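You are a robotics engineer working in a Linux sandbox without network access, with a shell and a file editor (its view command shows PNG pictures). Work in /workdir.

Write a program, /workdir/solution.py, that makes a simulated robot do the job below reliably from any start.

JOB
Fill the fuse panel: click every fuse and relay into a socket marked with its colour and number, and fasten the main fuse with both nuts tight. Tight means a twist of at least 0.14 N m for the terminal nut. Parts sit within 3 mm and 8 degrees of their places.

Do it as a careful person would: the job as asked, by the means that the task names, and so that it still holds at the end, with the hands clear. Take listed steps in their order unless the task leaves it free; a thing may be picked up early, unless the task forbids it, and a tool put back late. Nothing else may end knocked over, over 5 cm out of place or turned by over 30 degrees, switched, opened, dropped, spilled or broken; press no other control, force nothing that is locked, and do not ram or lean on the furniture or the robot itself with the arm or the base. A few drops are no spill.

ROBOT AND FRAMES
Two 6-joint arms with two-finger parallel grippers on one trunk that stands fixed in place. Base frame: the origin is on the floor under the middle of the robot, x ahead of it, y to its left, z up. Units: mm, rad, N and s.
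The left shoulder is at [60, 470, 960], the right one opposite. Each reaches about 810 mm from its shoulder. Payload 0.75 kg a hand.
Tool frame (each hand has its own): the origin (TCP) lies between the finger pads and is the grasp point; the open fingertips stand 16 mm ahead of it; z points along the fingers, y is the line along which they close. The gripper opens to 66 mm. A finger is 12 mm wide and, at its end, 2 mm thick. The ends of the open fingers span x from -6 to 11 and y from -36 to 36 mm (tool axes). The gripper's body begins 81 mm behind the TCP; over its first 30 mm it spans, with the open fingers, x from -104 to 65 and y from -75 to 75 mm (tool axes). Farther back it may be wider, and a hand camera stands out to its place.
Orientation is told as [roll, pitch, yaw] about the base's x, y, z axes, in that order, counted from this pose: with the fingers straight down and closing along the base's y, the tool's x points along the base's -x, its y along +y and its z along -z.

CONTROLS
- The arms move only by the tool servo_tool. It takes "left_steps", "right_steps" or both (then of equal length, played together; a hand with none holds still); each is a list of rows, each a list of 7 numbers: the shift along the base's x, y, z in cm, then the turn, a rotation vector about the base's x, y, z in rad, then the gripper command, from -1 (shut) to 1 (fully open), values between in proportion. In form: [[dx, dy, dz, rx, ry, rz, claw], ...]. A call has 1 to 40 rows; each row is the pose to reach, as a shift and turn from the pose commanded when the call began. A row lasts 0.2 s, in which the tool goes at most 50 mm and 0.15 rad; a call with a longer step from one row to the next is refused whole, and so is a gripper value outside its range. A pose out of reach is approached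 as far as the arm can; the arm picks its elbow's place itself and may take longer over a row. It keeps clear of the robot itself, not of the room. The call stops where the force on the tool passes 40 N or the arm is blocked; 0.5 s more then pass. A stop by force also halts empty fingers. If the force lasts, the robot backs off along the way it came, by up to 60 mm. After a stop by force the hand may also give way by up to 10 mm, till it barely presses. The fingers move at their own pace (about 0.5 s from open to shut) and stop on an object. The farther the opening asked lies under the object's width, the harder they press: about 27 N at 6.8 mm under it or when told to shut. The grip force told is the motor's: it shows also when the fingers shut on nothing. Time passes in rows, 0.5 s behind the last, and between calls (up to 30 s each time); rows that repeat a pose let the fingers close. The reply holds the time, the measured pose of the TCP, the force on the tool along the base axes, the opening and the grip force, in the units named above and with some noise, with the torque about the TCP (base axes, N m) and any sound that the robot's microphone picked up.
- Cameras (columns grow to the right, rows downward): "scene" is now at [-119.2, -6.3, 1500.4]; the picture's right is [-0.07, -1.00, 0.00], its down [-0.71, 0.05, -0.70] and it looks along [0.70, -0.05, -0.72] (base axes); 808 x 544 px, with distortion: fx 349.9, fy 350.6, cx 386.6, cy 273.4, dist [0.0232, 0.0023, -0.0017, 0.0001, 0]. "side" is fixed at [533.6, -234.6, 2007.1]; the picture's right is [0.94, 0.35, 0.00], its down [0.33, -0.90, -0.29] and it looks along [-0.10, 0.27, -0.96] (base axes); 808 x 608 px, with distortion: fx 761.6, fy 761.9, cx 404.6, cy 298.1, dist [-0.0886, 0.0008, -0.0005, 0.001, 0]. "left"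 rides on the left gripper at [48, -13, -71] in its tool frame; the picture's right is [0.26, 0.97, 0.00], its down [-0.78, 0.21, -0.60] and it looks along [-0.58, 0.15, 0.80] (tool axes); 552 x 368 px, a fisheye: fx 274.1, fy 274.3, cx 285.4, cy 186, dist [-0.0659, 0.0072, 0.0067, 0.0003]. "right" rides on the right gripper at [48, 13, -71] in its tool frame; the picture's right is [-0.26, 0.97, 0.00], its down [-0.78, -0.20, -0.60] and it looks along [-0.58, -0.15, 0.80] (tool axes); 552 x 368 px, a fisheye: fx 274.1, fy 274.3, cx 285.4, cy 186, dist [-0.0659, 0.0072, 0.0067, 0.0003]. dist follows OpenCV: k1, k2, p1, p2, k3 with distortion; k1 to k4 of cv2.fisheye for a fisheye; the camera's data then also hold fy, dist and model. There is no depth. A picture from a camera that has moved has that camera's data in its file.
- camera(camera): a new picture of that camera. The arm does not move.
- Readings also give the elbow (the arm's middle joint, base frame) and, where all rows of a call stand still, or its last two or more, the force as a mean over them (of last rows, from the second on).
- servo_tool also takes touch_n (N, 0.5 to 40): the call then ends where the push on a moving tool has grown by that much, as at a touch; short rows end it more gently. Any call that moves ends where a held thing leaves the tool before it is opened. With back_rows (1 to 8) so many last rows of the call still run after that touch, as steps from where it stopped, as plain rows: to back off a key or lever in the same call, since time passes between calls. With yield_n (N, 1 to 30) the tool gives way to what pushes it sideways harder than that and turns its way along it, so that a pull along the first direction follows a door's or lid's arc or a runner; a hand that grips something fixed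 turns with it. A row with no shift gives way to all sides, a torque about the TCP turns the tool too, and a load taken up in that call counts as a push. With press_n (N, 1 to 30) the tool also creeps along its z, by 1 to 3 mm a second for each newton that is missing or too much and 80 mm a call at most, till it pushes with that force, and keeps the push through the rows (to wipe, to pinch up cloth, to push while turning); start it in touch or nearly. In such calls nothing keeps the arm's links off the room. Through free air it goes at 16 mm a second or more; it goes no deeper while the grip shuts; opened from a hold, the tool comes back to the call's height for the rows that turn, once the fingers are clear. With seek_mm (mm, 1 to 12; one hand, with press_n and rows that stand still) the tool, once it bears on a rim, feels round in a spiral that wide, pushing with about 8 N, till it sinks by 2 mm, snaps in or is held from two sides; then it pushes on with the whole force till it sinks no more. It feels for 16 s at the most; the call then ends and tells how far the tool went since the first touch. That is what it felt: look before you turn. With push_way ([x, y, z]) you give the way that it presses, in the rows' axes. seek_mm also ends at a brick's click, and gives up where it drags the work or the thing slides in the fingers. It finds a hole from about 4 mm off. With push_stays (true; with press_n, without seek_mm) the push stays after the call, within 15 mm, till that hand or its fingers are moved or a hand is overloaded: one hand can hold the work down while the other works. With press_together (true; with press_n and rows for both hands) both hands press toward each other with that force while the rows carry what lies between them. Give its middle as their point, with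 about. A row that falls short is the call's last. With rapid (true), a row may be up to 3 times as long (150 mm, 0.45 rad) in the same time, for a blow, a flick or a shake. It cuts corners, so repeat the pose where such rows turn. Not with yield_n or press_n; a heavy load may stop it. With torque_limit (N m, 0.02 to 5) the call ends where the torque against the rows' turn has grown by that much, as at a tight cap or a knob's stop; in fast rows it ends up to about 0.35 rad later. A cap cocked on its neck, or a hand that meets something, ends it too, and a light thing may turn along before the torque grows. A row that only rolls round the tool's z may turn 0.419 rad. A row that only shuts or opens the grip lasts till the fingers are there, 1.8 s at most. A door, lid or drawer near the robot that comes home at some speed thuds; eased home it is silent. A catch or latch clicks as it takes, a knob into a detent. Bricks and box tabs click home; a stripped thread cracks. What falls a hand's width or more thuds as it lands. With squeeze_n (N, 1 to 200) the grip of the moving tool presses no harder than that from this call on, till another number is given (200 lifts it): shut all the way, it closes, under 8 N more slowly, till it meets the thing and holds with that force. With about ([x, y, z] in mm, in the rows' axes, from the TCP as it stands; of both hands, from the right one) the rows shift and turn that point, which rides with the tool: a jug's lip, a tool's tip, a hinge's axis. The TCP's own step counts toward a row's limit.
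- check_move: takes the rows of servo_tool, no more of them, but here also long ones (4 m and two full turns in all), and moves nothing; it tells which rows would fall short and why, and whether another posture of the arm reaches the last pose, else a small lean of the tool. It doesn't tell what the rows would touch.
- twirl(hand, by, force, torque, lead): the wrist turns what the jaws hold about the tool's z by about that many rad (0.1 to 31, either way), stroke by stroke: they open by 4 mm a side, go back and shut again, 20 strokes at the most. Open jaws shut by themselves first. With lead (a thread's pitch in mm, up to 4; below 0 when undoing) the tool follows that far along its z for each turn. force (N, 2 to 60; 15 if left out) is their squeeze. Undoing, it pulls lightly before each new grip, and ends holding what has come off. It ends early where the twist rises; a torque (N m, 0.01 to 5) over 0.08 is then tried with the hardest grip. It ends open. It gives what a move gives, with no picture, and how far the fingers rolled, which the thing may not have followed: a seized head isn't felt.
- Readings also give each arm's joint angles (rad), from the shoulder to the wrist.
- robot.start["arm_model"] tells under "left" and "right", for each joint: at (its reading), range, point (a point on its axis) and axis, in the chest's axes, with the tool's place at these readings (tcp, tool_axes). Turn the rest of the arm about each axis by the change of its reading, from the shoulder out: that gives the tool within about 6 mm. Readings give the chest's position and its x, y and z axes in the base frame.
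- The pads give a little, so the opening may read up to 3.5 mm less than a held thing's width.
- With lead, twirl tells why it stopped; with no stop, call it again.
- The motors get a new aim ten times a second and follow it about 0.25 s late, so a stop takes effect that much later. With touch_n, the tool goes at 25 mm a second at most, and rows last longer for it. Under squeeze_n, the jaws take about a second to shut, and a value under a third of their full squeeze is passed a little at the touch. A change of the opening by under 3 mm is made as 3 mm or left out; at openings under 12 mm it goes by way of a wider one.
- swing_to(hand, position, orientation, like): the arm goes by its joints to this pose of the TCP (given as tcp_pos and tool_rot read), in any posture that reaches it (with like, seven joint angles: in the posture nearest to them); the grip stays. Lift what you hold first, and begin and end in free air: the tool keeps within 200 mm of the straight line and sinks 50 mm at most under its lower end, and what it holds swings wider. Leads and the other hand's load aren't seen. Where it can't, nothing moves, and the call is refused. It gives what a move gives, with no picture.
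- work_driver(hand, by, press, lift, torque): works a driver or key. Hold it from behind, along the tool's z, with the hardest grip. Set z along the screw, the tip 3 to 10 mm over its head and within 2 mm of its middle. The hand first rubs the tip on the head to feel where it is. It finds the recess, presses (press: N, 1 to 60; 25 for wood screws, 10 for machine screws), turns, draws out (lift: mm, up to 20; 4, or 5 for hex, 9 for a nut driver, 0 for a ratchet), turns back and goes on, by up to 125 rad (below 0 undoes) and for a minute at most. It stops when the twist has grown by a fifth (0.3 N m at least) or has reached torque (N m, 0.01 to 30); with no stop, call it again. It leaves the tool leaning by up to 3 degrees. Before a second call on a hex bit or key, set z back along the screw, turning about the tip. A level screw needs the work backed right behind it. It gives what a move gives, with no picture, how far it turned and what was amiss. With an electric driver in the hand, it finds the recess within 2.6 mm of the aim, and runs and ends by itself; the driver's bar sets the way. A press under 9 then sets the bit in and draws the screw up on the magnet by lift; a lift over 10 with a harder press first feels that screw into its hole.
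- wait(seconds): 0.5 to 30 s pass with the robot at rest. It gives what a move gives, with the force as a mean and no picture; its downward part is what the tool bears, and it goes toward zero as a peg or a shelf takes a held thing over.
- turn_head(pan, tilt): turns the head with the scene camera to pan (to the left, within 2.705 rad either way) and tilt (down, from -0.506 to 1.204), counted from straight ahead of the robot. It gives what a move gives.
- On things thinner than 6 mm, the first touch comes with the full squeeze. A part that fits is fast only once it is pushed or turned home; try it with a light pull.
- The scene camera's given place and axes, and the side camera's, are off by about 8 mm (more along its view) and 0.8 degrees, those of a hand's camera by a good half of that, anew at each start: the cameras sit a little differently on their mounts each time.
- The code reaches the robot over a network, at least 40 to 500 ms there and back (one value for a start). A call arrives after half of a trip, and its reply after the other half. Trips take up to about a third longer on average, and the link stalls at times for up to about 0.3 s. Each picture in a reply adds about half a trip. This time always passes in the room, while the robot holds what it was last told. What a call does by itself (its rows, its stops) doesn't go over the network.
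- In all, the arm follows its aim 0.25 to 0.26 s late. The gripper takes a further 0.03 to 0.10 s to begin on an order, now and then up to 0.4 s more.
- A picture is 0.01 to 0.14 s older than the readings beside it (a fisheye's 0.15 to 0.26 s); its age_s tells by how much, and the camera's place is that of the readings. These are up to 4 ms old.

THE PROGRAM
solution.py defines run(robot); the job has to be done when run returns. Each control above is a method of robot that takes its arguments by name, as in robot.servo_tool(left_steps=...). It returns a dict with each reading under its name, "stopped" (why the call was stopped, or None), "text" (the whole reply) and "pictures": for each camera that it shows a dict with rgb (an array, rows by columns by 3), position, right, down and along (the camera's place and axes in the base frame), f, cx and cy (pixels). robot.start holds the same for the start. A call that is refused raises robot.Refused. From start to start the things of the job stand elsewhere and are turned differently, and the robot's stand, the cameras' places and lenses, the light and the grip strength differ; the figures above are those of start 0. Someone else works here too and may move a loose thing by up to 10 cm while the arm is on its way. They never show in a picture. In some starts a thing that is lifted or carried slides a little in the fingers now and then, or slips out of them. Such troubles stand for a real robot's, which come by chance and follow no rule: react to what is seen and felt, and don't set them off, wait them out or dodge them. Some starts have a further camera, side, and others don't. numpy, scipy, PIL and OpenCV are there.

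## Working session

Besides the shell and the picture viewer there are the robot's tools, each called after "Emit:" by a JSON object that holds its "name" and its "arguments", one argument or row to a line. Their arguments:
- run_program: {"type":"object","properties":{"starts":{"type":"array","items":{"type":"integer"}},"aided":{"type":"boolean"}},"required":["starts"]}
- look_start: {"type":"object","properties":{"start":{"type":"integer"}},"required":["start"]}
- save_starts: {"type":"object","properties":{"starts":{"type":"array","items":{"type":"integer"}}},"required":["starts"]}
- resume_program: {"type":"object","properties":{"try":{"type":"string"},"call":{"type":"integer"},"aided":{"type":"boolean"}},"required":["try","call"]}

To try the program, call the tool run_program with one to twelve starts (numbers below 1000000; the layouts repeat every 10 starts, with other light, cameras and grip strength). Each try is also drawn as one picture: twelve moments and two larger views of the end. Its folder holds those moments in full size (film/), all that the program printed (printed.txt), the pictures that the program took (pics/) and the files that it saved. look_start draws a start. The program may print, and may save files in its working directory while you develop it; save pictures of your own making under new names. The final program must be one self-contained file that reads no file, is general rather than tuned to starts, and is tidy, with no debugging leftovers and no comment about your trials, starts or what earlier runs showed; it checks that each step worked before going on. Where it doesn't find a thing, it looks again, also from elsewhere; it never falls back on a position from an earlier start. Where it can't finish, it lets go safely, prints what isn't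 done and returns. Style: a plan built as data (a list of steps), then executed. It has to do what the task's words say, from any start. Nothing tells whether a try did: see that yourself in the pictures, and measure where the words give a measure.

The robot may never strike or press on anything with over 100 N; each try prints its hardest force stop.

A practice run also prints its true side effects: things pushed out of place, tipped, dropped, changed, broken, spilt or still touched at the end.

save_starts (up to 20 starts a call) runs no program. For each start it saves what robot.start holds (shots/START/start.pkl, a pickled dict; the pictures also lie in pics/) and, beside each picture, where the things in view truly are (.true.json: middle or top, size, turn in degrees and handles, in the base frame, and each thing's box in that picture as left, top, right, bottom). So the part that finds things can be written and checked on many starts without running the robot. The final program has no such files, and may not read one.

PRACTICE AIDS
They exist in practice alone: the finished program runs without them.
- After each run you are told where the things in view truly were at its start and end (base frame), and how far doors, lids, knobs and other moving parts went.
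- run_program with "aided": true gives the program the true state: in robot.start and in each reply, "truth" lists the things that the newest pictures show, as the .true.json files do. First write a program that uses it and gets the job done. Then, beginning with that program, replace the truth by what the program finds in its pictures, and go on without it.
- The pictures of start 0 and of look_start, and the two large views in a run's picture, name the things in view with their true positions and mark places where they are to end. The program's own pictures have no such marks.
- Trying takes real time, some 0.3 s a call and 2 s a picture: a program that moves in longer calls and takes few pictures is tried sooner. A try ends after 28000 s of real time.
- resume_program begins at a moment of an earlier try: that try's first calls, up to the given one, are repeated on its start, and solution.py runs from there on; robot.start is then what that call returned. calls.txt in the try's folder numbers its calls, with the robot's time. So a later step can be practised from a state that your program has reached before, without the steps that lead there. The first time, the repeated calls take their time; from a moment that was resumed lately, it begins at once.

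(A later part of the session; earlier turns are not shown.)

```bash
cd /workdir; cat src/a_geo.py src/b_model.py src/c_view.py
```

```text
import contextlib
import functools
import itertools

import cv2
import numpy as np
from scipy import ndimage
from scipy.optimize import least_squares
from scipy.spatial.transform import Rotation

# ----------------------------------------------------------------------------------------------
# Geometry. Poses are 4 x 4 matrices. "World" is the panel's frame: its origin is the middle of
# the panel's top, x runs from the blade row to the relay row, z is up. Units: mm, rad, N.
# ----------------------------------------------------------------------------------------------

EX, EY, EZ = np.eye(3)
DOWN = np.diag([-1.0, 1.0, -1.0])
norm = np.linalg.norm


def pose(R=None, p=(0, 0, 0)):
    T = np.eye(4)
    if R is not None:
        T[:3, :3] = R
    T[:3, 3] = p
    return T


def poses(R, p):
    T = np.tile(np.eye(4), (len(R), 1, 1))
    T[:, :3, :3], T[:, :3, 3] = R, p
    return T


def shift(*p):
    return pose(None, np.ravel(p))


def inv(T):
    return pose(T[:3, :3].T, -T[:3, :3].T @ T[:3, 3])


def rot(vector):
    return cv2.Rodrigues(np.asarray(vector, float))[0]


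def rotvec(R):
    return Rotation.from_matrix(R[:3, :3]).as_rotvec()


def rx(a):
    return rot((a, 0, 0))


def ry(a):
    return rot((0, a, 0))


def rz(a):
    return rot((0, 0, a))


def apply(T, P):
    return np.asarray(P, float) @ T[:3, :3].T + T[:3, 3]


def apply_each(T, P):
    """The points in each of a stack of poses."""
    return P @ np.swapaxes(T[:, :3, :3], 1, 2) + T[:, None, :3, 3]


def twist(x):
    return pose(rot(x[3:6]), x[:3])


def untwist(T):
    return np.r_[T[:3, 3], rotvec(T)]


def adjoint(T):
    """Takes a small motion (shift, turn) from a frame to the frame that this one has the pose T in."""
    R = T[:3, :3]
    return np.block([[R, np.cross(T[:3, 3], R.T).T], [0 * R, R]])


def blend(A, B, t):
    return pose(A[:3, :3] @ rot(t * rotvec(A[:3, :3].T @ B[:3, :3])), A[:3, 3] * (1 - t) + B[:3, 3] * t)


def unit(v):
    return np.asarray(v, float) / (norm(v, axis=-1, keepdims=True) + 1e-12)


def wrap(a, period=2 * np.pi):
    return (a + period / 2) % period - period / 2


def heading(v):
    return np.arctan2(v[1], v[0])


def nearest_rotation(M):
    u, _, vt = np.linalg.svd(np.asarray(M, float))
    return u @ vt


def first(items):
    return items[0]


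def leaning(azimuth, lean, camera_low=True):
    """Tool axes for fingers that point down, tipped by `lean` so that the wrist lies toward `azimuth`."""
    return rz(azimuth + np.pi) @ ry(-lean) @ rz(0 if camera_low else np.pi) @ DOWN


class Trouble(Exception):
    """A step did not come off; the text says what was seen or felt."""


class OutOfReach(Trouble):
    """A part cannot be got at as things stand."""


# ----------------------------------------------------------------------------------------------
# Dimensions of the panel, the parts and the gripper.
# ----------------------------------------------------------------------------------------------

BENCH = -30.0
HOLDER_TOP = -11.0
# The two wooden holders: size of the top, and middles of the slots in it.
HOLDERS = (((210.0, 112.0), [(x, y) for x in (35.8, -20.2, -76.2) for y in (40, 0, -40) if (x, y) != (35.8, -40)]),
           ((210.0, 134.0), []))

# Size of each body. A part's own frame has its origin under the middle of the body, as it is fitted.
BODY = {"blade": (29.0, 9.0, 21.5), "cartridge": (15.0, 12.0, 28.0), "relay": (26.0, 22.0, 24.0),
        "main": (17.0, 25.0, 14.0), "nut": (18.0, 18.0, 14.0)}
PINS = {"blade": 12.5, "cartridge": 0.0, "relay": 12.0, "main": 0.0, "nut": 0.0}
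SUNK = {"cartridge": 14.0, "relay": 12.0}        # how deep they stand in the tray
POCKET = {"blade": 7.0, "cartridge": 11.0, "relay": 3.0}

# Kind, socket middle and label middle.
SOCKETS = ([("blade", (-47.6, 105.25 - 29 * i), (-72.0, 105.3 - 29 * i)) for i in range(8)]
           + [("cartridge", (7.25, 107.7 - 29 * i), (-11.2, 107.7 - 29 * i)) for i in range(5)]
           + [("relay", (59.15, 84.7 - 54 * i), (36.17, 84.65 - 54 * i)) for i in range(4)])
LABELS = [(*label, 15.1, 24.1) for _, _, label in SOCKETS] + [(-14.7, -73.0, 9.1, 44.1)]
STUDS = np.array([(5.1, -48.1), (5.1, -98.1)])
STUD_TOP, COLLAR_TOP = 20.0, 5.0
MAIN_HOME = pose(rz(np.pi / 2), (*STUDS.mean(0), 3.0))
NUT_START, NUT_SEAT = 12.8, 7.0             # height of a nut where its thread takes, and where it is down
TIGHT = 0.15                                # N m

# Sections of a finger along the tool's z: z, x from, x to, y from, y to (y outward from the tip's face).
FINGER = np.array([(16, -2.5, 7.5, 0.0, 1.7), (-20, -15.7, 15.0, 3.7, 17.3), (-40, -23.0, 20.0, 5.8, 25.0),
                   (-47, -26.0, 29.0, 6.0, 27.0), (-60, -29.0, 31.0, 6.0, 28.0), (-81, -21.0, 23.0, 6.0, 28.0)])
FINGERTIP = np.array([2.5, 0.0, 16.0])
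FULL_OPENING = 66.0


def lines(spec):
    """Turns (from, to, outward, count) into an array of (point, tangent, outward) along edges."""
    out = []
    for a, b, outward, count in spec:
        a, b = np.array(a, float), np.array(b, float)
        out += [[a + (b - a) * (i + 0.5) / count, unit(b - a), outward] for i in range(count)]
    return np.array(out, float).reshape(-1, 3, 3)


def moved(T, edges):
    return np.stack([apply(T, edges[:, 0]), edges[:, 1] @ T[:3, :3].T, edges[:, 2] @ T[:3, :3].T], 1)


def rectangle(x, y, length, width, sign=1):
    spec = []
    for s in (-1, 1):
        u, v = x + s * length / 2, y + s * width / 2
        spec.append(((u, y - 0.4 * width, 0), (u, y + 0.4 * width, 0), (s * sign, 0, 0), max(2, round(width / 4))))
        spec.append(((x - 0.4 * length, v, 0), (x + 0.4 * length, v, 0), (0, s * sign, 0), max(2, round(length / 4))))
    return lines(spec)


def circle(x, y, z, radius, count):
    """Edge points of a level circle; a negative radius makes it a hole."""
    a = np.arange(count) * 2 * np.pi / count
    out = np.c_[np.cos(a), np.sin(a), 0 * a]
    return np.stack([(x, y, z) + radius * out, np.cross(EZ, out), out], 1)


LABEL_EDGES = np.concatenate([rectangle(*label) for label in LABELS])
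SOCKET_EDGES = [rectangle(*middle, BODY[kind][0] + 0.55, BODY[kind][1] + 0.55, -1) for kind, middle, _ in SOCKETS]


def finger_edges(opening):
    """The straight edges of both fingers that outline them for the hand's camera."""
    spec = []
    for s in (-1, 1):
        y = s * (opening / 2 + 0.05)
        near, far = np.array([7.43, y, 16.0]), np.array([-2.41, y, 16.0])
        outer = near + s * 1.6 * EY
        back, front = np.array([-0.366, s * 0.104, -1]), np.array([0.205, s * 0.433, -1])
        spec += [(far + 2 * back, far + 50 * back, (0, -s, 0), 14),
                 (outer + 2 * front, outer + 30 * front, (0, s, 0.3), 12),
                 (near - 2 * EX, far + 1.5 * EX, (0, -s, 0), 6)]
    return lines(spec)


def finger_points(opening, heights, across=2):
    """Points on the outline of the fingers: array of (finger, height, point, xyz)."""
    x0, x1, y0, y1 = (np.interp(-heights, -FINGER[:, 0], FINGER[:, k])[:, None] for k in range(1, 5))
    t = np.linspace(0, 1, across)
    u, v = np.r_[t, t, 0, 1], np.r_[0 * t, 0 * t + 1, 0.5, 0.5]
    x, y = x0 + (x1 - x0) * u, opening / 2 + y0 + (y1 - y0) * v
    return np.array([np.stack([x, s * y, heights[:, None] + 0 * x], -1) for s in (-1, 1)])


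# ----------------------------------------------------------------------------------------------
# Pictures, and fitting of edge models to them.
# ----------------------------------------------------------------------------------------------

GLARE = np.sqrt(232 + 8)                    # the level of a feature image over which nothing can be told apart


def sample(image, uv):
    """The image at these pixels; NaN outside it."""
    count = uv.size // 2
    rows = np.zeros((count // 256 + 1, 256, 2), np.float32)
    rows.reshape(-1, 2)[:count] = uv.reshape(-1, 2)
    values = cv2.remap(image, rows, None, cv2.INTER_LINEAR, borderValue=(np.nan,) * 4)
    return values.reshape((-1,) + image.shape[2:])[:count].reshape(uv.shape[:-1] + image.shape[2:])


class View:
    """One picture with its lens. `given` is the camera's pose as told, `T` takes world points to its axes."""

    def __init__(self, picture):
        self.rgb = np.asarray(picture["rgb"], np.float32)
        axes = np.array([picture["right"], picture["down"], picture["along"]], float).T
        self.given = pose(nearest_rotation(axes), picture["position"])
        self.f = np.array([picture["f"], picture.get("fy", picture["f"])], float)
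        self.c = np.array([picture["cx"], picture["cy"]], float)
        self.k = np.r_[np.asarray(picture.get("dist", ()), float), np.zeros(5)]
        self.fisheye = picture.get("model") == "fisheye"
        self.T = inv(self.given)
        self.neutral, self.likeness = None, {}
        self.hidden = np.zeros(self.rgb.shape[:2], bool)
        if self.fisheye:
            rows, columns = np.indices(self.hidden.shape)
            self.hidden = np.hypot(columns - self.c[0], rows - self.c[1]) > 0.99 * self.f[0]

    @property
    def eye(self):
        return inv(self.T)[:3, 3]

    def project(self, P):
        """Pixels of points in the camera's axes."""
        x, y, z, k = P[..., 0], P[..., 1], P[..., 2], self.k
        if self.fisheye:
            r = np.hypot(x, y) + 1e-9
            angle = np.arctan2(r, z)
            t = np.minimum(angle * angle, 2.5)
            gain = angle * (1 + t * (k[0] + t * (k[1] + t * (k[2] + t * k[3])))) / r
            u, v = gain * x, gain * y
        else:
            x, y = x / np.maximum(z, 1), y / np.maximum(z, 1)
            r2 = np.minimum(x * x + y * y, 4.0)
            gain = 1 + r2 * (k[0] + r2 * (k[1] + r2 * k[4]))
            u = x * gain + 2 * k[2] * x * y + k[3] * (r2 + 2 * x * x)
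            v = y * gain + k[2] * (r2 + 2 * y * y) + 2 * k[3] * x * y
        return np.stack([u, v], -1) * self.f + self.c

    def pixels(self, P):
        return self.project(apply(self.T, P))

    def ray(self, column, row):
        """World direction in which a fisheye's pixel looks."""
        d = (np.stack([column, row], -1) - self.c) / self.f
        angles = np.linspace(0, 1.4, 50)
        radii = (self.project(np.c_[np.sin(angles), 0 * angles, np.cos(angles)])[:, 0] - self.c[0]) / self.f[0]
        angle = np.interp(norm(d, axis=-1), radii, angles)[..., None]
        return np.concatenate([unit(d) * np.sin(angle), np.cos(angle)], -1) @ self.T[:3, :3]

    def cover(self, corners, grow=2):
        """Mask of the convex body with these corners (camera's axes)."""
        t = np.linspace(0, 0.5, 3)[:, None, None, None]
        points = (corners[None, :, None] * t + corners[None, None] * (1 - t)).reshape(-1, 3)
        mask = np.zeros(self.hidden.shape, np.uint8)
        hull = cv2.convexHull(self.project(points).round().astype(np.int32))
        cv2.fillConvexPoly(mask, hull, 1)
        if grow:
            cv2.polylines(mask, [hull], True, 1, 2 * grow + 1)
        return mask > 0

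    def feature(self, values, blur=0.6, hide=None):
        """A smoothed feature image with NaN where something is in the way."""
        image = cv2.GaussianBlur(values, (0, 0), blur)
        image[self.hidden if hide is None else self.hidden | hide] = np.nan
        return image

    def grey(self, blur=0.6, hide=None):
        return self.feature(np.sqrt(self.rgb.mean(2) + 8), blur, hide)

    def colour(self, blur=0.6, hide=None):
        return self.feature(np.sqrt(self.rgb + 8), blur, hide)


def ground(xs, ys, z):
    x, y = np.meshgrid(xs, ys, indexing="ij")
    return np.stack([x, y, np.full(x.shape, float(z))], -1)


def normals(view, T, edges):
    """Pixels of the edge points and their outward normals in the picture."""
    P = apply(T, edges[:, 0])
    at = view.project(P)
    along = view.project(P + 0.1 * edges[:, 1] @ T[:3, :3].T) - at
    out = view.project(P + 0.1 * edges[:, 2] @ T[:3, :3].T) - at
    n = unit(along[:, ::-1] * (1, -1))
    return at, n * np.where((n * out).sum(1) < 0, -1, 1)[:, None]


def find_steps(image, at, n, reach):
    """Offset and height of the clearest step along each normal: a fall in a one-channel image, else any change."""
    s = np.arange(-reach - 1, reach + 1.01, 0.5)
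    values = sample(image, at[:, None] + n[:, None] * s[None, :, None])
    step = values[:, :-2] - values[:, 2:]
    if step.ndim == 3:
        step = norm(step, axis=2) / np.sqrt(step.shape[2])
    seen = np.isfinite(step).all(1) & (values.reshape(len(at), -1) < GLARE).any(1)
    step = np.nan_to_num(step)
    inner = step[:, 1:-1]
    peak = (inner >= step[:, :-2]) & (inner >= step[:, 2:])
    i = (inner * peak * np.exp(-0.5 * (s[2:-2] / reach) ** 2)).argmax(1) + 1
    k = np.arange(len(i))
    low, top, high = step[k, i - 1], step[k, i], step[k, i + 1]
    offset = s[1:-1][i] + 0.5 * np.clip(0.5 * (low - high) / np.minimum(low - 2 * top + high, -1e-6), -1, 1)
    return offset, np.where(seen, top * peak[k, i - 1], np.nan)


class Fit:
    """Result of `align`: correction X, its information matrix, and how many edge points bear it out."""

    def __init__(self, X, information, good, seen):
        self.X, self.information, self.good, self.seen = X, information, good, seen
        self.support = good / max(seen, 1)


def align(sights, sigma, X=None, reaches=(4, 2.5, 1.5, 1.5), floor=0.35):
    """Finds the small motion X that lays models on pictures. A sight is (view, image, T, edges), seen at T @ X."""
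    X, sights = np.eye(4) if X is None else X, [sight for sight in sights if len(sight[3])]
    if not sights:
        return Fit(X, np.zeros((6, 6)), 0, 0)
    prior = np.diag(np.r_[1 / np.asarray(sigma, float) ** 2, 1 / 0.25 ** 2])
    swell = 0.0
    for reach in reaches:
        found, seen = [], 0
        for view, image, T, edges in sights:
            at, n = normals(view, T @ X, edges)
            offset, height = find_steps(image, at, n, reach)
            ok = np.nan_to_num(height) > floor
            seen += np.isfinite(height).sum()
            found.append((view, T, edges[ok, 0], (at + n * offset[:, None])[ok], n[ok], height[ok]))
        for _ in range(3):
            rows, misses, weights = [], [], []
            for view, T, P, target, n, height in found:
                Q = apply(T @ X, P)
                at = view.project(Q)
                G = np.stack([((view.project(Q + 0.01 * d) - at) * n).sum(1) / 0.01 for d in (T @ X)[:3, :3].T], 1)
                rows.append(np.c_[G, np.cross(P, G), np.ones(len(P))])
                misses.append(((at - target) * n).sum(1) + swell)
                weights.append(np.minimum(1, height / (3 * floor)))
            J, miss = np.concatenate(rows), np.concatenate(misses)
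            w = np.concatenate(weights) / (1 + (4 * miss / reach) ** 2) / 0.45 ** 2
            H = J.T @ (J * w[:, None])
            step = -np.linalg.solve(H + prior, J.T @ (w * miss) + prior @ np.r_[untwist(X), swell])
            X, swell = X @ twist(step), swell + step[6]
    information = H[:6, :6] - np.outer(H[:6, 6], H[:6, 6]) / (H[6, 6] + prior[6, 6])
    return Fit(X, information, int((np.abs(miss) < 0.8).sum()), int(seen))


def search(sights, sigma, seed=0, gap=2.0, cap=2.5, first=2500):
    """Wide search for the motion that gives most contrast across the edges; a start for `align`."""
    rng = np.random.default_rng(seed)
    sigma = np.asarray(sigma, float)
    outward = [normals(view, T, edges)[1] for view, _, T, edges in sights]
    best, spread = np.zeros(6), np.eye(6)
    for turn in range(7):
        tries = best + rng.normal(size=(first if turn == 0 else 400, 6)) @ spread.T
        tries[0] = best
        R = Rotation.from_rotvec(tries[:, 3:] * sigma[3:]).as_matrix()
        score = -0.5 * cap * (tries ** 2).sum(1)
        for (view, image, T, edges), n in zip(sights, outward):
            at = view.project(apply(T, edges[:, 0] @ R.transpose(0, 2, 1) + (tries[:, :3] * sigma[:3])[:, None]))
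            half = n * gap * (1.3 - 0.1 * turn)
            step = sample(image, at - half) - sample(image, at + half)
            if step.ndim == 3:
                step = norm(step, axis=2) / np.sqrt(step.shape[2])
            score += np.nan_to_num(np.clip(step, -cap, cap), nan=0.2 * cap).sum(1)
        top = tries[np.argsort(-score)[:20]]
        best = top[0]
        spread = np.linalg.cholesky(0.7 * (top - best).T @ (top - best) / len(top) + 0.1 * spread @ spread.T)
    return twist(best * sigma)
```

```bash
cd /workdir; cat src/d_arm.py src/e_panel.py src/f_room.py
```

```text
# ----------------------------------------------------------------------------------------------
# One arm: kinematics, self-calibration, and moves that make up for sag and friction.
# ----------------------------------------------------------------------------------------------

JOINTS = [0, 1, 3, 4, 5, 6]
MAX_REACH = 592.0


class Kinematics:
    """Waist, shoulder, elbow and a roll-pitch-roll wrist; all angles are zero with the arm straight up."""

    def __init__(self, model, chest):
        points, tip = np.array(model["point"])[JOINTS] + chest, np.array(model["tcp"]) + chest
        self.shoulder = points[1]
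        self.links = norm(np.diff([points[1], points[2], points[4], tip], axis=0), axis=1)
        q = self.inverse(pose(nearest_rotation(np.array(model["tool_axes"]).T), tip))
        sign = np.sign((self.jacobian(q)[3:].T * np.array(model["axis"])[JOINTS]).sum(1))
        zero = np.array(model["at"])[JOINTS] - sign * q
        self.limits = np.sort((np.array(model["range"])[JOINTS] - zero[:, None]) * sign[:, None], 1)

    def chain(self, q):
        R, p, axes, points = np.eye(3), self.shoulder, [], []
        for angle, axis, length in zip(q, (EZ, EY, EY, EZ, EY, EZ), (0, self.links[0], 0, self.links[1], 0, self.links[2])):
            axes.append(R @ axis)
            points.append(p)
            R = R @ rot(axis * angle)
            p = p + R[:, 2] * length
        return pose(R, p), np.array(axes), np.array(points)

    def forward(self, q):
        return self.chain(q)[0]

    def jacobian(self, q):
        T, axes, points = self.chain(q)
        return np.vstack([np.cross(axes, T[:3, 3] - points).T, axes.T])

    def wrist(self, T):
        return T[..., :3, 3] - T[..., :3, 2] * self.links[2] - self.shoulder

    def inverse(self, T):
        """Joint angles for a pose, or for each of a stack of poses."""
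        (x, y, z), (a, b) = np.moveaxis(self.wrist(T), -1, 0), self.links[:2]
        waist = np.arctan2(y, x)
        elbow = np.arccos(np.clip((x * x + y * y + z * z - a * a - b * b) / (2 * a * b), -1, 1))
        lift = np.arctan2(np.hypot(x, y), z) - np.arctan2(b * np.sin(elbow), a + b * np.cos(elbow))
        forearm = Rotation.from_euler("ZY", np.stack([waist, lift + elbow], -1)).as_matrix()
        M = np.swapaxes(forearm, -1, -2) @ T[..., :3, :3]
        return np.stack([waist, lift, elbow, np.arctan2(M[..., 1, 2], M[..., 0, 2]),
                         np.arccos(np.clip(M[..., 2, 2], -1, 1)), np.arctan2(M[..., 2, 1], -M[..., 2, 0])], -1)

    def reach(self, q):
        a, b = self.links[:2]
        return np.sqrt(a * a + b * b + 2 * a * b * np.cos(np.maximum(q[..., 2], 0)))

    def weight(self, q):
        """Rough torque of the arm's own weight on each joint, N m."""
        T, axes, points = self.chain(q)
        masses = ((2, (points[1] + points[2]) / 2, 0.8), (3, (points[2] + points[4]) / 2, 0.75),
                  (6, apply(T, (-15, 0, -115)), 0.9))
        torque = np.zeros(6)
        for carried_by, middle, mass in masses:
            torque[:carried_by] += (axes * np.cross(middle - points, -9.81e-3 * mass * EZ)).sum(1)[:carried_by]
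        return torque


class Arm:
    def __init__(self, robot, side):
        self.robot, self.side = robot, side
        self.sign = 1 if side == "left" else -1
        start = robot.start
        self.kin = Kinematics(start["arm_model"][side], np.array(start["chest position"]))
        self.note(start)
        self.given_mount = inv(self.read) @ View(start["pictures"][side]).given
        self.command, self.claw = self.read, 1.0
        self.rest = pose(DOWN, (380, 500 * self.sign, 1020))
        self.base = np.eye(4)               # the panel in the robot's base frame, as this arm has it
        self.offsets = np.zeros(6)          # true joint angles less those that are read
        self.hand = np.eye(4)               # the true tool frame in that of the arm's model
        self.mount = self.given_mount       # the camera in the tool's frame
        self.local = np.eye(4)              # what the latest picture adds to the calibration
        self.sightings, self.finger_fit = [], None
        self.neutral = None                 # the panel's grey in this hand's camera
        self.load = None                    # the part in the hand
        self.lags = []
        self.sag = np.array([0, 0.002, 0.004, 0.01, 0.01, 0.01])
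        self.band = np.array([0.004, 0.013, 0.008, 0.003, 0.003, 0.005])
        self.bias = np.zeros(6)

    # -- readings

    def note(self, reply):
        self.reply = reply
        R = Rotation.from_euler("xyz", reply[self.side + "_tool_rot"]).as_matrix() @ DOWN
        self.read = pose(R, reply[self.side + "_tcp_pos"])
        self.opening = reply[self.side + "_opening"]
        self.force = np.array(reply.get(self.side + "_mean force", reply[self.side + "_contact_force"]), float)

    @property
    def q(self):
        return self.kin.inverse(self.read)

    @property
    def shoulder(self):
        return apply(inv(self.base), self.kin.shoulder)

    def tool_at(self, q):
        return inv(self.base) @ self.kin.forward(q + self.offsets) @ self.hand @ self.local

    @property
    def tool(self):
        return self.tool_at(self.q)

    def joints_for(self, T):
        return self.kin.inverse(self.base @ T @ inv(self.hand @ self.local)) - self.offsets

    def slack(self, T):
        """How far a pose lies inside the arm's reach and joint ranges, in mm or their like."""
        q = self.joints_for(T)
        stretch = np.maximum(self.kin.reach(q), norm(self.kin.wrist(self.base @ T), axis=-1) - 4)
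        ranges = np.minimum(q - self.kin.limits[:, 0], self.kin.limits[:, 1] - q).min(-1) - 0.08
        return np.min([MAX_REACH - stretch, 150 * ranges, 150 * (q[..., 4] - 0.3), stretch - 230], 0)

    # -- pictures

    def look(self):
        view = View(self.robot.camera(camera=self.side)["pictures"][self.side])
        self.read = view.given @ inv(self.given_mount)
        view.q, view.opening, view.bare, view.neutral = self.q, self.opening, view.hidden, self.neutral
        self.locate(view)
        return view

    def locate(self, view):
        """Gives a picture its pose in the world and masks the fingers in it."""
        view.tool = self.tool_at(view.q)
        view.T = inv(view.tool @ self.mount)
        view.hidden = view.bare.copy()
        for finger in apply(inv(self.mount), finger_points(view.opening, FINGER[:, 0])[:, :, :4]):
            for a, b in zip(finger, finger[1:]):
                view.hidden |= view.cover(np.r_[a, b])

    def calibrate(self, base_guess):
        """Panel pose, joint offsets, hand and camera mount from all sightings of the panel and of the fingers."""
        prior = 1 / np.r_[40, 40, 30, 0.004, 0.004, 0.15, [0.035] * 6, [1.3] * 3, [0.004] * 3, [5.0] * 3, [0.008] * 3]
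        self.local, one = np.eye(4), np.eye(6)
        for _ in range(6):
            now = np.r_[untwist(inv(base_guess) @ self.base), self.offsets, untwist(self.hand),
                        untwist(self.mount @ inv(self.given_mount))]
            blocks = []
            for q, camera, root in self.sightings:
                tool, J = self.tool_at(q), self.kin.jacobian(q + self.offsets)
                J = np.kron(np.eye(2), (self.base @ tool)[:3, :3].T) @ J
                blocks.append(root @ np.c_[-adjoint(inv(tool)), J, one, one, untwist(inv(tool) @ camera @ inv(self.mount))])
            if self.finger_fit:
                seen, root = self.finger_fit
                blocks.append(root @ np.c_[np.zeros((6, 18)), one, untwist(seen @ inv(self.mount))])
            rows = np.concatenate([block / (1 + block[:, -1] @ block[:, -1] / 12) ** 0.25 for block in blocks])
            step = np.linalg.lstsq(np.r_[rows[:, :-1], np.diag(prior)], np.r_[rows[:, -1], -prior * now], rcond=None)[0]
            self.base, self.offsets = self.base @ twist(step[:6]), self.offsets + step[6:12]
            self.hand, self.mount = self.hand @ twist(step[12:18]), twist(step[18:]) @ self.mount
        return np.sqrt(np.mean(rows[:, -1] ** 2))

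    # -- moves

    def play(self, commands, opening=None, **options):
        """Sends commanded poses (base frame) as rows; returns why the arm stopped, or None."""
        if opening is not None:
            self.claw = float(np.clip(2 * opening / FULL_OPENING - 1, -1, 1))
        for first in range(0, len(commands), 40):
            batch = commands[first:first + 40]
            rows = [[*(T[:3, 3] - self.command[:3, 3]) / 10, *rotvec(T[:3, :3] @ self.command[:3, :3].T), self.claw]
                    for T in batch]
            reply = self.robot.servo_tool(**{self.side + "_steps": [[float(v) for v in row] for row in rows]}, **options)
            self.command = batch[-1]
            self.note(reply)
            if reply["stopped"]:
                self.command = self.read
                return reply["stopped"]
        return None

    def anchor(self):
        """Makes the commanded pose a known one that holds the arm where it is."""
        command = self.kin.forward(self.q + self.lead(self.q, 0))
        angles = Rotation.from_matrix(command[:3, :3] @ DOWN).as_euler("xyz")
        self.note(self.robot.swing_to(hand=self.side, position=command[:3, 3].tolist(), orientation=angles.tolist(),
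                                      like=self.reply[self.side + "_joint angles"]))
        self.command = command

    def lead(self, q, way):
        """By how much the command has to lead each joint that moves that way."""
        return self.bias - self.sag * self.kin.weight(q) + self.band * way

    def learn(self, way):
        """Refits sag and friction to the lag of those joints that have just moved a clear way."""
        q = self.q
        self.lags = self.lags[-60:] + [(self.kin.weight(q), way, self.kin.inverse(self.command) - q)]
        weight, ways, lag = (np.array(column) for column in zip(*self.lags))
        for j in range(6):
            use = ways[:, j] != 0
            A = np.c_[np.ones(use.sum()), -weight[use, j], ways[use, j]] / 0.003
            prior = np.diag([1 / 0.004, 1 / (0.003 if j < 3 else 0.02), 1 / 0.003])
            guess = prior @ (0, 0.002, (0.004, 0.013, 0.008, 0.003, 0.003, 0.005)[j])
            fit = np.linalg.lstsq(np.r_[A, prior], np.r_[lag[use, j] / 0.003, guess], rcond=None)[0]
            self.bias[j], self.sag[j], self.band[j] = fit[0], fit[1], max(fit[2], 0.001)

    def follow(self, path, speed, opening=None):
        """Runs through joint angles (as read) at `speed` mm a row, leading each joint by its sag and friction."""
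        path = np.array([self.q] + list(path))
        tools = [self.kin.forward(q) for q in path]
        cost = [max(norm(B[:3, 3] - A[:3, 3]) / speed, norm(rotvec(inv(A) @ B)) / min(0.13, speed / 200), 1e-6)
                for A, B in zip(tools, tools[1:])]
        along = np.r_[0, np.cumsum(cost)]
        marks = np.linspace(0, along[-1], int(np.ceil(along[-1])) + 1)[1:]
        if along[-1] > 1.5:
            marks = np.r_[marks[:-1], along[-1] - 0.3, along[-1]]
        lag = self.kin.inverse(self.command) - path[0]
        previous, run, commands = path[0], np.zeros(6), []
        for mark in marks:
            q = np.array([np.interp(mark, along, column) for column in path.T])
            run = np.where((q - previous) * run < 0, 0, run) + q - previous
            lag = lag + self.lead(q, 0) - self.lead(previous, 0)
            lag = lag + np.clip(self.lead(q, np.sign(run)) - lag, -6 * np.abs(q - previous), 6 * np.abs(q - previous))
            commands.append(self.kin.forward(q + lag))
            previous = q
        stopped = self.play(self.spaced(commands), opening)
        if stopped:
            self.anchor()
            raise Trouble(f"the {self.side} arm was stopped: {stopped}")
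        return np.sign(run) * (np.abs(run) > 0.03)

    def spaced(self, commands):
        """Adds rows where a step would be longer than allowed."""
        out, last = [], self.command
        for T in commands:
            count = int(np.ceil(max(norm(T[:3, 3] - last[:3, 3]) / 48, norm(rotvec(inv(last) @ T)) / 0.145, 1e-9)))
            out += [blend(last, T, (i + 1) / count) for i in range(count)]
            last = T
        return out

    def line(self, A, B):
        count = int(max(norm(B[:3, 3] - A[:3, 3]) / 12, norm(rotvec(inv(A) @ B)) / 0.08)) + 1
        return [self.joints_for(blend(A, B, (i + 1) / count)) for i in range(count)]

    def glide(self, T, speed, opening=None):
        """Moves the tool along a straight line to a world pose."""
        self.follow(self.line(self.tool, T), speed, opening)

    def arc(self, a, b):
        count = int(np.abs(b - a).max() / 0.03) + 1
        return [a + (b - a) * (i + 1) / count for i in range(count)]

    def grip(self, opening):
        if self.play([self.command] * 2, opening):
            self.anchor()


# ----------------------------------------------------------------------------------------------
# Finding the panel, and calibrating an arm on its labels.
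# ----------------------------------------------------------------------------------------------

def find_panel(view):
    """The panel's pose in the base frame from an overview picture, with a score from 0 to 1."""
    step = 2.0
    xs, ys = np.arange(250, 850, step), np.arange(-450, 600, step)
    grey = np.sqrt(view.rgb.max(2) + 8)
    best = (-1.0, None)
    for z in (830, 790, 870):
        top = np.nan_to_num(sample(grey, view.pixels(ground(xs, ys, z))), nan=8.0)
        top = cv2.GaussianBlur(top, (0, 0), 1.0) - cv2.GaussianBlur(top, (0, 0), 9.0)
        for yaw in np.radians(np.arange(-24, 25, 3)):
            P = ground(np.arange(-42, 43) * step, np.arange(-62, 63) * step, 0) @ rz(yaw)
            pattern = np.zeros(P.shape[:2], np.float32)
            for x, y, length, width in LABELS:
                pattern[(np.abs(P[..., 0] - x) < length / 2) & (np.abs(P[..., 1] - y) < width / 2)] = 1
            pattern = cv2.GaussianBlur(pattern, (0, 0), 1.5) - cv2.GaussianBlur(pattern, (0, 0), 9.0)
            scores = cv2.matchTemplate(top, pattern, cv2.TM_CCOEFF_NORMED)
            i, j = np.unravel_index(scores.argmax(), scores.shape)
            score = scores[i, j] - 0.08 * (z != 830)
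            if score > best[0]:
                best = (score, pose(rz(yaw), (xs[i + 42], ys[j + 62], z)))
    return best


def fit_panel(arm, view, sigma, solids=(), wide=False):
    """Fits the panel to a hand camera's picture; the correction is a motion in the tool's frame."""
    edges, T = np.concatenate([LABEL_EDGES] + SOCKET_EDGES), inv(arm.mount)
    at, n = normals(view, view.T, edges)
    resolved = ((view.pixels(edges[:, 0] + edges[:, 2]) - at) * n).sum(1) > 0.7
    use = resolved & in_sight(view.eye, edges[:, 0], solids, 1.5)
    edges = moved(inv(view.tool), edges)
    sights = [(view, view.grey(), T, edges[use])]
    if not wide:
        return align(sights, sigma, reaches=(3, 2, 1.5))
    rough = [(view, view.grey(1.5), T, edges[:len(LABEL_EDGES):2])]
    best = None
    for seed in range(6):
        fit = align(sights, 2 * np.asarray(sigma), search(rough, sigma, seed, first=4000))
        if best is None or fit.good > best.good:
            best = fit
        if best.support > 0.7:
            break
    return best


def root_of(information, sigma):
    """Square root of the information that is left once an error of `sigma` is allowed for."""
    covariance = np.linalg.inv(information + 1e-6 * np.diag(1 / np.square(sigma))) + np.diag(np.square(sigma))
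    return np.linalg.cholesky(np.linalg.inv(covariance)).T


def record_sighting(arm, view, fit):
    camera = view.tool @ inv(fit.X) @ arm.mount
    arm.sightings.append((view.q, camera, root_of(fit.information, [0.3] * 3 + [0.0015] * 3)))


def fit_fingers(arm, views):
    """Finds the camera's place on the gripper from the fingers' outline, in pictures with changing background."""
    sights = []
    for opening in sorted({round(view.opening / 10) for view in views}):
        group = [view for view in views if round(view.opening / 10) == opening]
        mean = np.mean([view.rgb.mean(2) for view in group], 0)
        image = -cv2.GaussianBlur(np.sqrt(mean + 8), (0, 0), 0.6)
        sights.append((group[0], image, inv(arm.given_mount), finger_edges(np.mean([view.opening for view in group]))))
    sigma = [5.0] * 3 + [0.008] * 3
    fit = max((align(sights, sigma, search(sights, sigma, seed, gap=3.0, cap=1.5), floor=0.2) for seed in range(4)),
              key=lambda fit: fit.good)
    arm.finger_fit = (inv(fit.X) @ arm.given_mount, root_of(fit.information, [0.1] * 3 + [0.001] * 3))
    return fit


# ----------------------------------------------------------------------------------------------
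# Solids: what hides what, what touches what, and which edges show.
# ----------------------------------------------------------------------------------------------

def box_points(low, high, step):
    """Points along the edges of a box."""
    axes = [np.linspace(a, b, max(2, int(np.ceil((b - a) / step)) + 1)) for a, b in zip(low, high)]
    P = np.stack(np.meshgrid(*axes, indexing="ij"), -1).reshape(-1, 3)
    return P[((P == low) | (P == high)).sum(1) >= 2]


HAND_BODY = np.concatenate(
    [box_points(np.array(low), np.array(high), 26) for low, high in (
        ((42, -26, -92), (66, 0, -66)), ((-25, -78, -115), (25, 78, -81)), ((-40, -40, -200), (40, 40, -115)))]
    + [[(x, y, z) for y in (-22, 0, 22)] for x, z in ((-102, -97), (-112, -119), (-83, -105), (-62, -112))])
FINGER_HEIGHTS = np.array([16.0, 12, 8, 3, -3, -10, -18, -27, -37, -47, -60, -72])


def hand_points(arm, opening):
    return np.r_[finger_points(opening, FINGER_HEIGHTS, 3).reshape(-1, 3), HAND_BODY * (1, arm.sign, 1)]


class Solid:
    """A box, or an upright cylinder that fills it, between two corners in the frame T."""

    def __init__(self, low, high, is_round=False, T=np.eye(4)):
        low, high = np.array(low, float), np.array(high, float)
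        self.T, self.half, self.round = T @ shift((low + high) / 2), (high - low) / 2, is_round

    def at(self, T):
        return Solid(-self.half, self.half, self.round, T @ self.T)

    def local(self, P):
        return (P - self.T[:3, 3]) @ self.T[:3, :3]

    def distance(self, P):
        Q = self.local(P)
        d = np.abs(Q) - self.half
        if self.round:
            d = np.stack([np.hypot(Q[..., 0], Q[..., 1]) - self.half[0], d[..., 2]], -1)
        return np.sqrt((np.maximum(d, 0) ** 2).sum(-1)) + np.minimum(d.max(-1), 0)

    def entry(self, eye, P, grow=0.0):
        """The share of the way from the eye to each point at which the solid is met; infinite if it is not."""
        a, half = self.local(eye), self.half + grow
        d = self.local(P) - a + 1e-9
        ends = (-half - a) / d, (half - a) / d
        enter, leave = np.minimum(*ends).max(-1), np.maximum(*ends).min(-1)
        if self.round:
            dd = (d[..., :2] ** 2).sum(-1)
            middle = -(d[..., :2] @ a[:2]) / dd
            square = middle ** 2 - (a[:2] @ a[:2] - half[0] ** 2) / dd
            chord = np.sign(square) * np.sqrt(np.abs(square))
            enter, leave = np.maximum(enter, middle - chord), np.minimum(leave, middle + chord)
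        return np.where((enter < leave) & (enter > 0), enter, np.inf)

    def points(self, step):
        if not self.round:
            return apply(self.T, box_points(-self.half, self.half, step))
        ring = np.array([(np.cos(a), np.sin(a), z) for a in np.arange(12) * np.pi / 6 for z in (-1, 1)])
        return apply(self.T, ring * self.half)

    def edges(self, eye, step=2.0):
        """The edges and outlines that face the eye, except those that it cannot tell from a neighbour."""
        eye, half, spec = self.local(eye), self.half - min(0.25, self.half.min() / 4), []
        if self.round:
            side = np.arccos(min(1, half[0] / norm(eye[:2])))
            for a in heading(eye) + np.array([-side, side]):
                out = np.array([np.cos(a), np.sin(a), 0])
                count = int(half[2] * norm(unit(eye)[:2]) + 0.5)
                spec.append(((out - 0.7 * EZ) * half, (out + 0.7 * EZ) * half, out, count))
            for out, end in itertools.product(circle(0, 0, 0, 1, 28)[:, 0], (-1, 1)):
                p = (out + end * EZ) * half
                wall, lid = unit(eye - p) @ out * half[2], unit(eye - p)[2] * end * half[0]
                if max(wall, lid) > 0 and not 0 < min(wall, lid) < 0.7:
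                    spec.append((p - np.cross(EZ, out), p + np.cross(EZ, out), out + end * EZ, 1))
        else:
            for k, s, t in itertools.product(range(3), (-1, 1), (-1, 1)):
                along, u, v = np.roll(np.eye(3), -k, 0) * [[1], [s], [t]]
                p, length = (u + v) * half, half[k] - 1.2
                sight = unit(eye - p)
                widths = 2 * sight @ u * abs(v @ half), 2 * sight @ v * abs(u @ half)
                if length > 0.5 and max(widths) > 0 and not 0 < min(widths) < 1.4:
                    count = int(2 * length * norm(np.cross(sight, along)) / step + 0.7)
                    spec.append((p - length * along, p + length * along, u + v, count))
        return moved(self.T, lines(spec))


def in_sight(eye, P, solids, grow=-0.6):
    free = np.ones(P.shape[:-1], bool)
    for solid in solids:
        free &= solid.entry(eye, P, grow) > 1
    return free


def shows(view, P, solids, farthest=290.0):
    """Which of the points a picture shows from near and steep enough."""
    ray = P - view.eye
    clear = sample(view.hidden.astype(np.float32), view.pixels(P)) == 0
    return clear & (norm(ray, axis=-1) < farthest) & (unit(ray)[..., 2] < -0.55) & in_sight(view.eye, P, solids)


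def numerals(length, width, z):
    """Edge points that most pairs of digits have on the box round them; outward is into the ink."""
    spec = []
    for s, t in itertools.product((-1, 1), (-1, 1)):
        x, y = s * length / 2, t * width / 2
        spec += [((0.28 * x, y, z), (0.68 * x, y, z), (0, -t, 0), 3), ((x, 0.2 * y, z), (x, 0.65 * y, z), (-s, 0, 0), 2)]
    return lines(spec)


def part_edges(kind, eye):
    """The edges of a part that an eye at this place in the part's frame can see."""
    edges = [solid.edges(eye) for solid in SOLIDS[kind]]
    if kind in MARKS and unit(eye - MARKS[kind][0, 0])[2] > 0.35:
        edges.append(MARKS[kind])
    edges = np.concatenate(edges)
    return edges[in_sight(eye, edges[:, 0], SOLIDS[kind], -0.4)]


SOLIDS = {
    "blade": [Solid((-14.5, -4.5, 0), (14.5, 4.5, 22)), Solid((-12, -1, -12), (-4, 1, 0)), Solid((4, -1, -12), (12, 1, 0))],
    "cartridge": [Solid((-7.5, -6, 0), (7.5, 6, 28))],
    "relay": [Solid((-13, -11, 0), (13, 11, 24)), Solid((-9, -6, -12), (9, -4, 0)), Solid((-9, 4, -12), (9, 6, 0))],
    "main": [Solid((-12.5, -8.5, 0), (12.5, 8.5, 14)), Solid((-34, -8, 2), (-12.5, 8, 4)), Solid((12.5, -8, 2), (34, 8, 4))],
    "nut": [Solid((-10, -10, 6.5), (10, 10, 17), True), Solid((-5.5, -5.5, 0), (5.5, 5.5, 6.5), True)],
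}
# What shows on the top of a part: its number, or its holes.
MARKS = {"cartridge": numerals(8.3, 7.7, 28), "relay": numerals(17.2, 15.7, 24), "nut": circle(0, 0, 17, -3.2, 14),
         "main": np.concatenate([circle(x, 0, 4, -3.3, 14) for x in (-25, 25)])}
```

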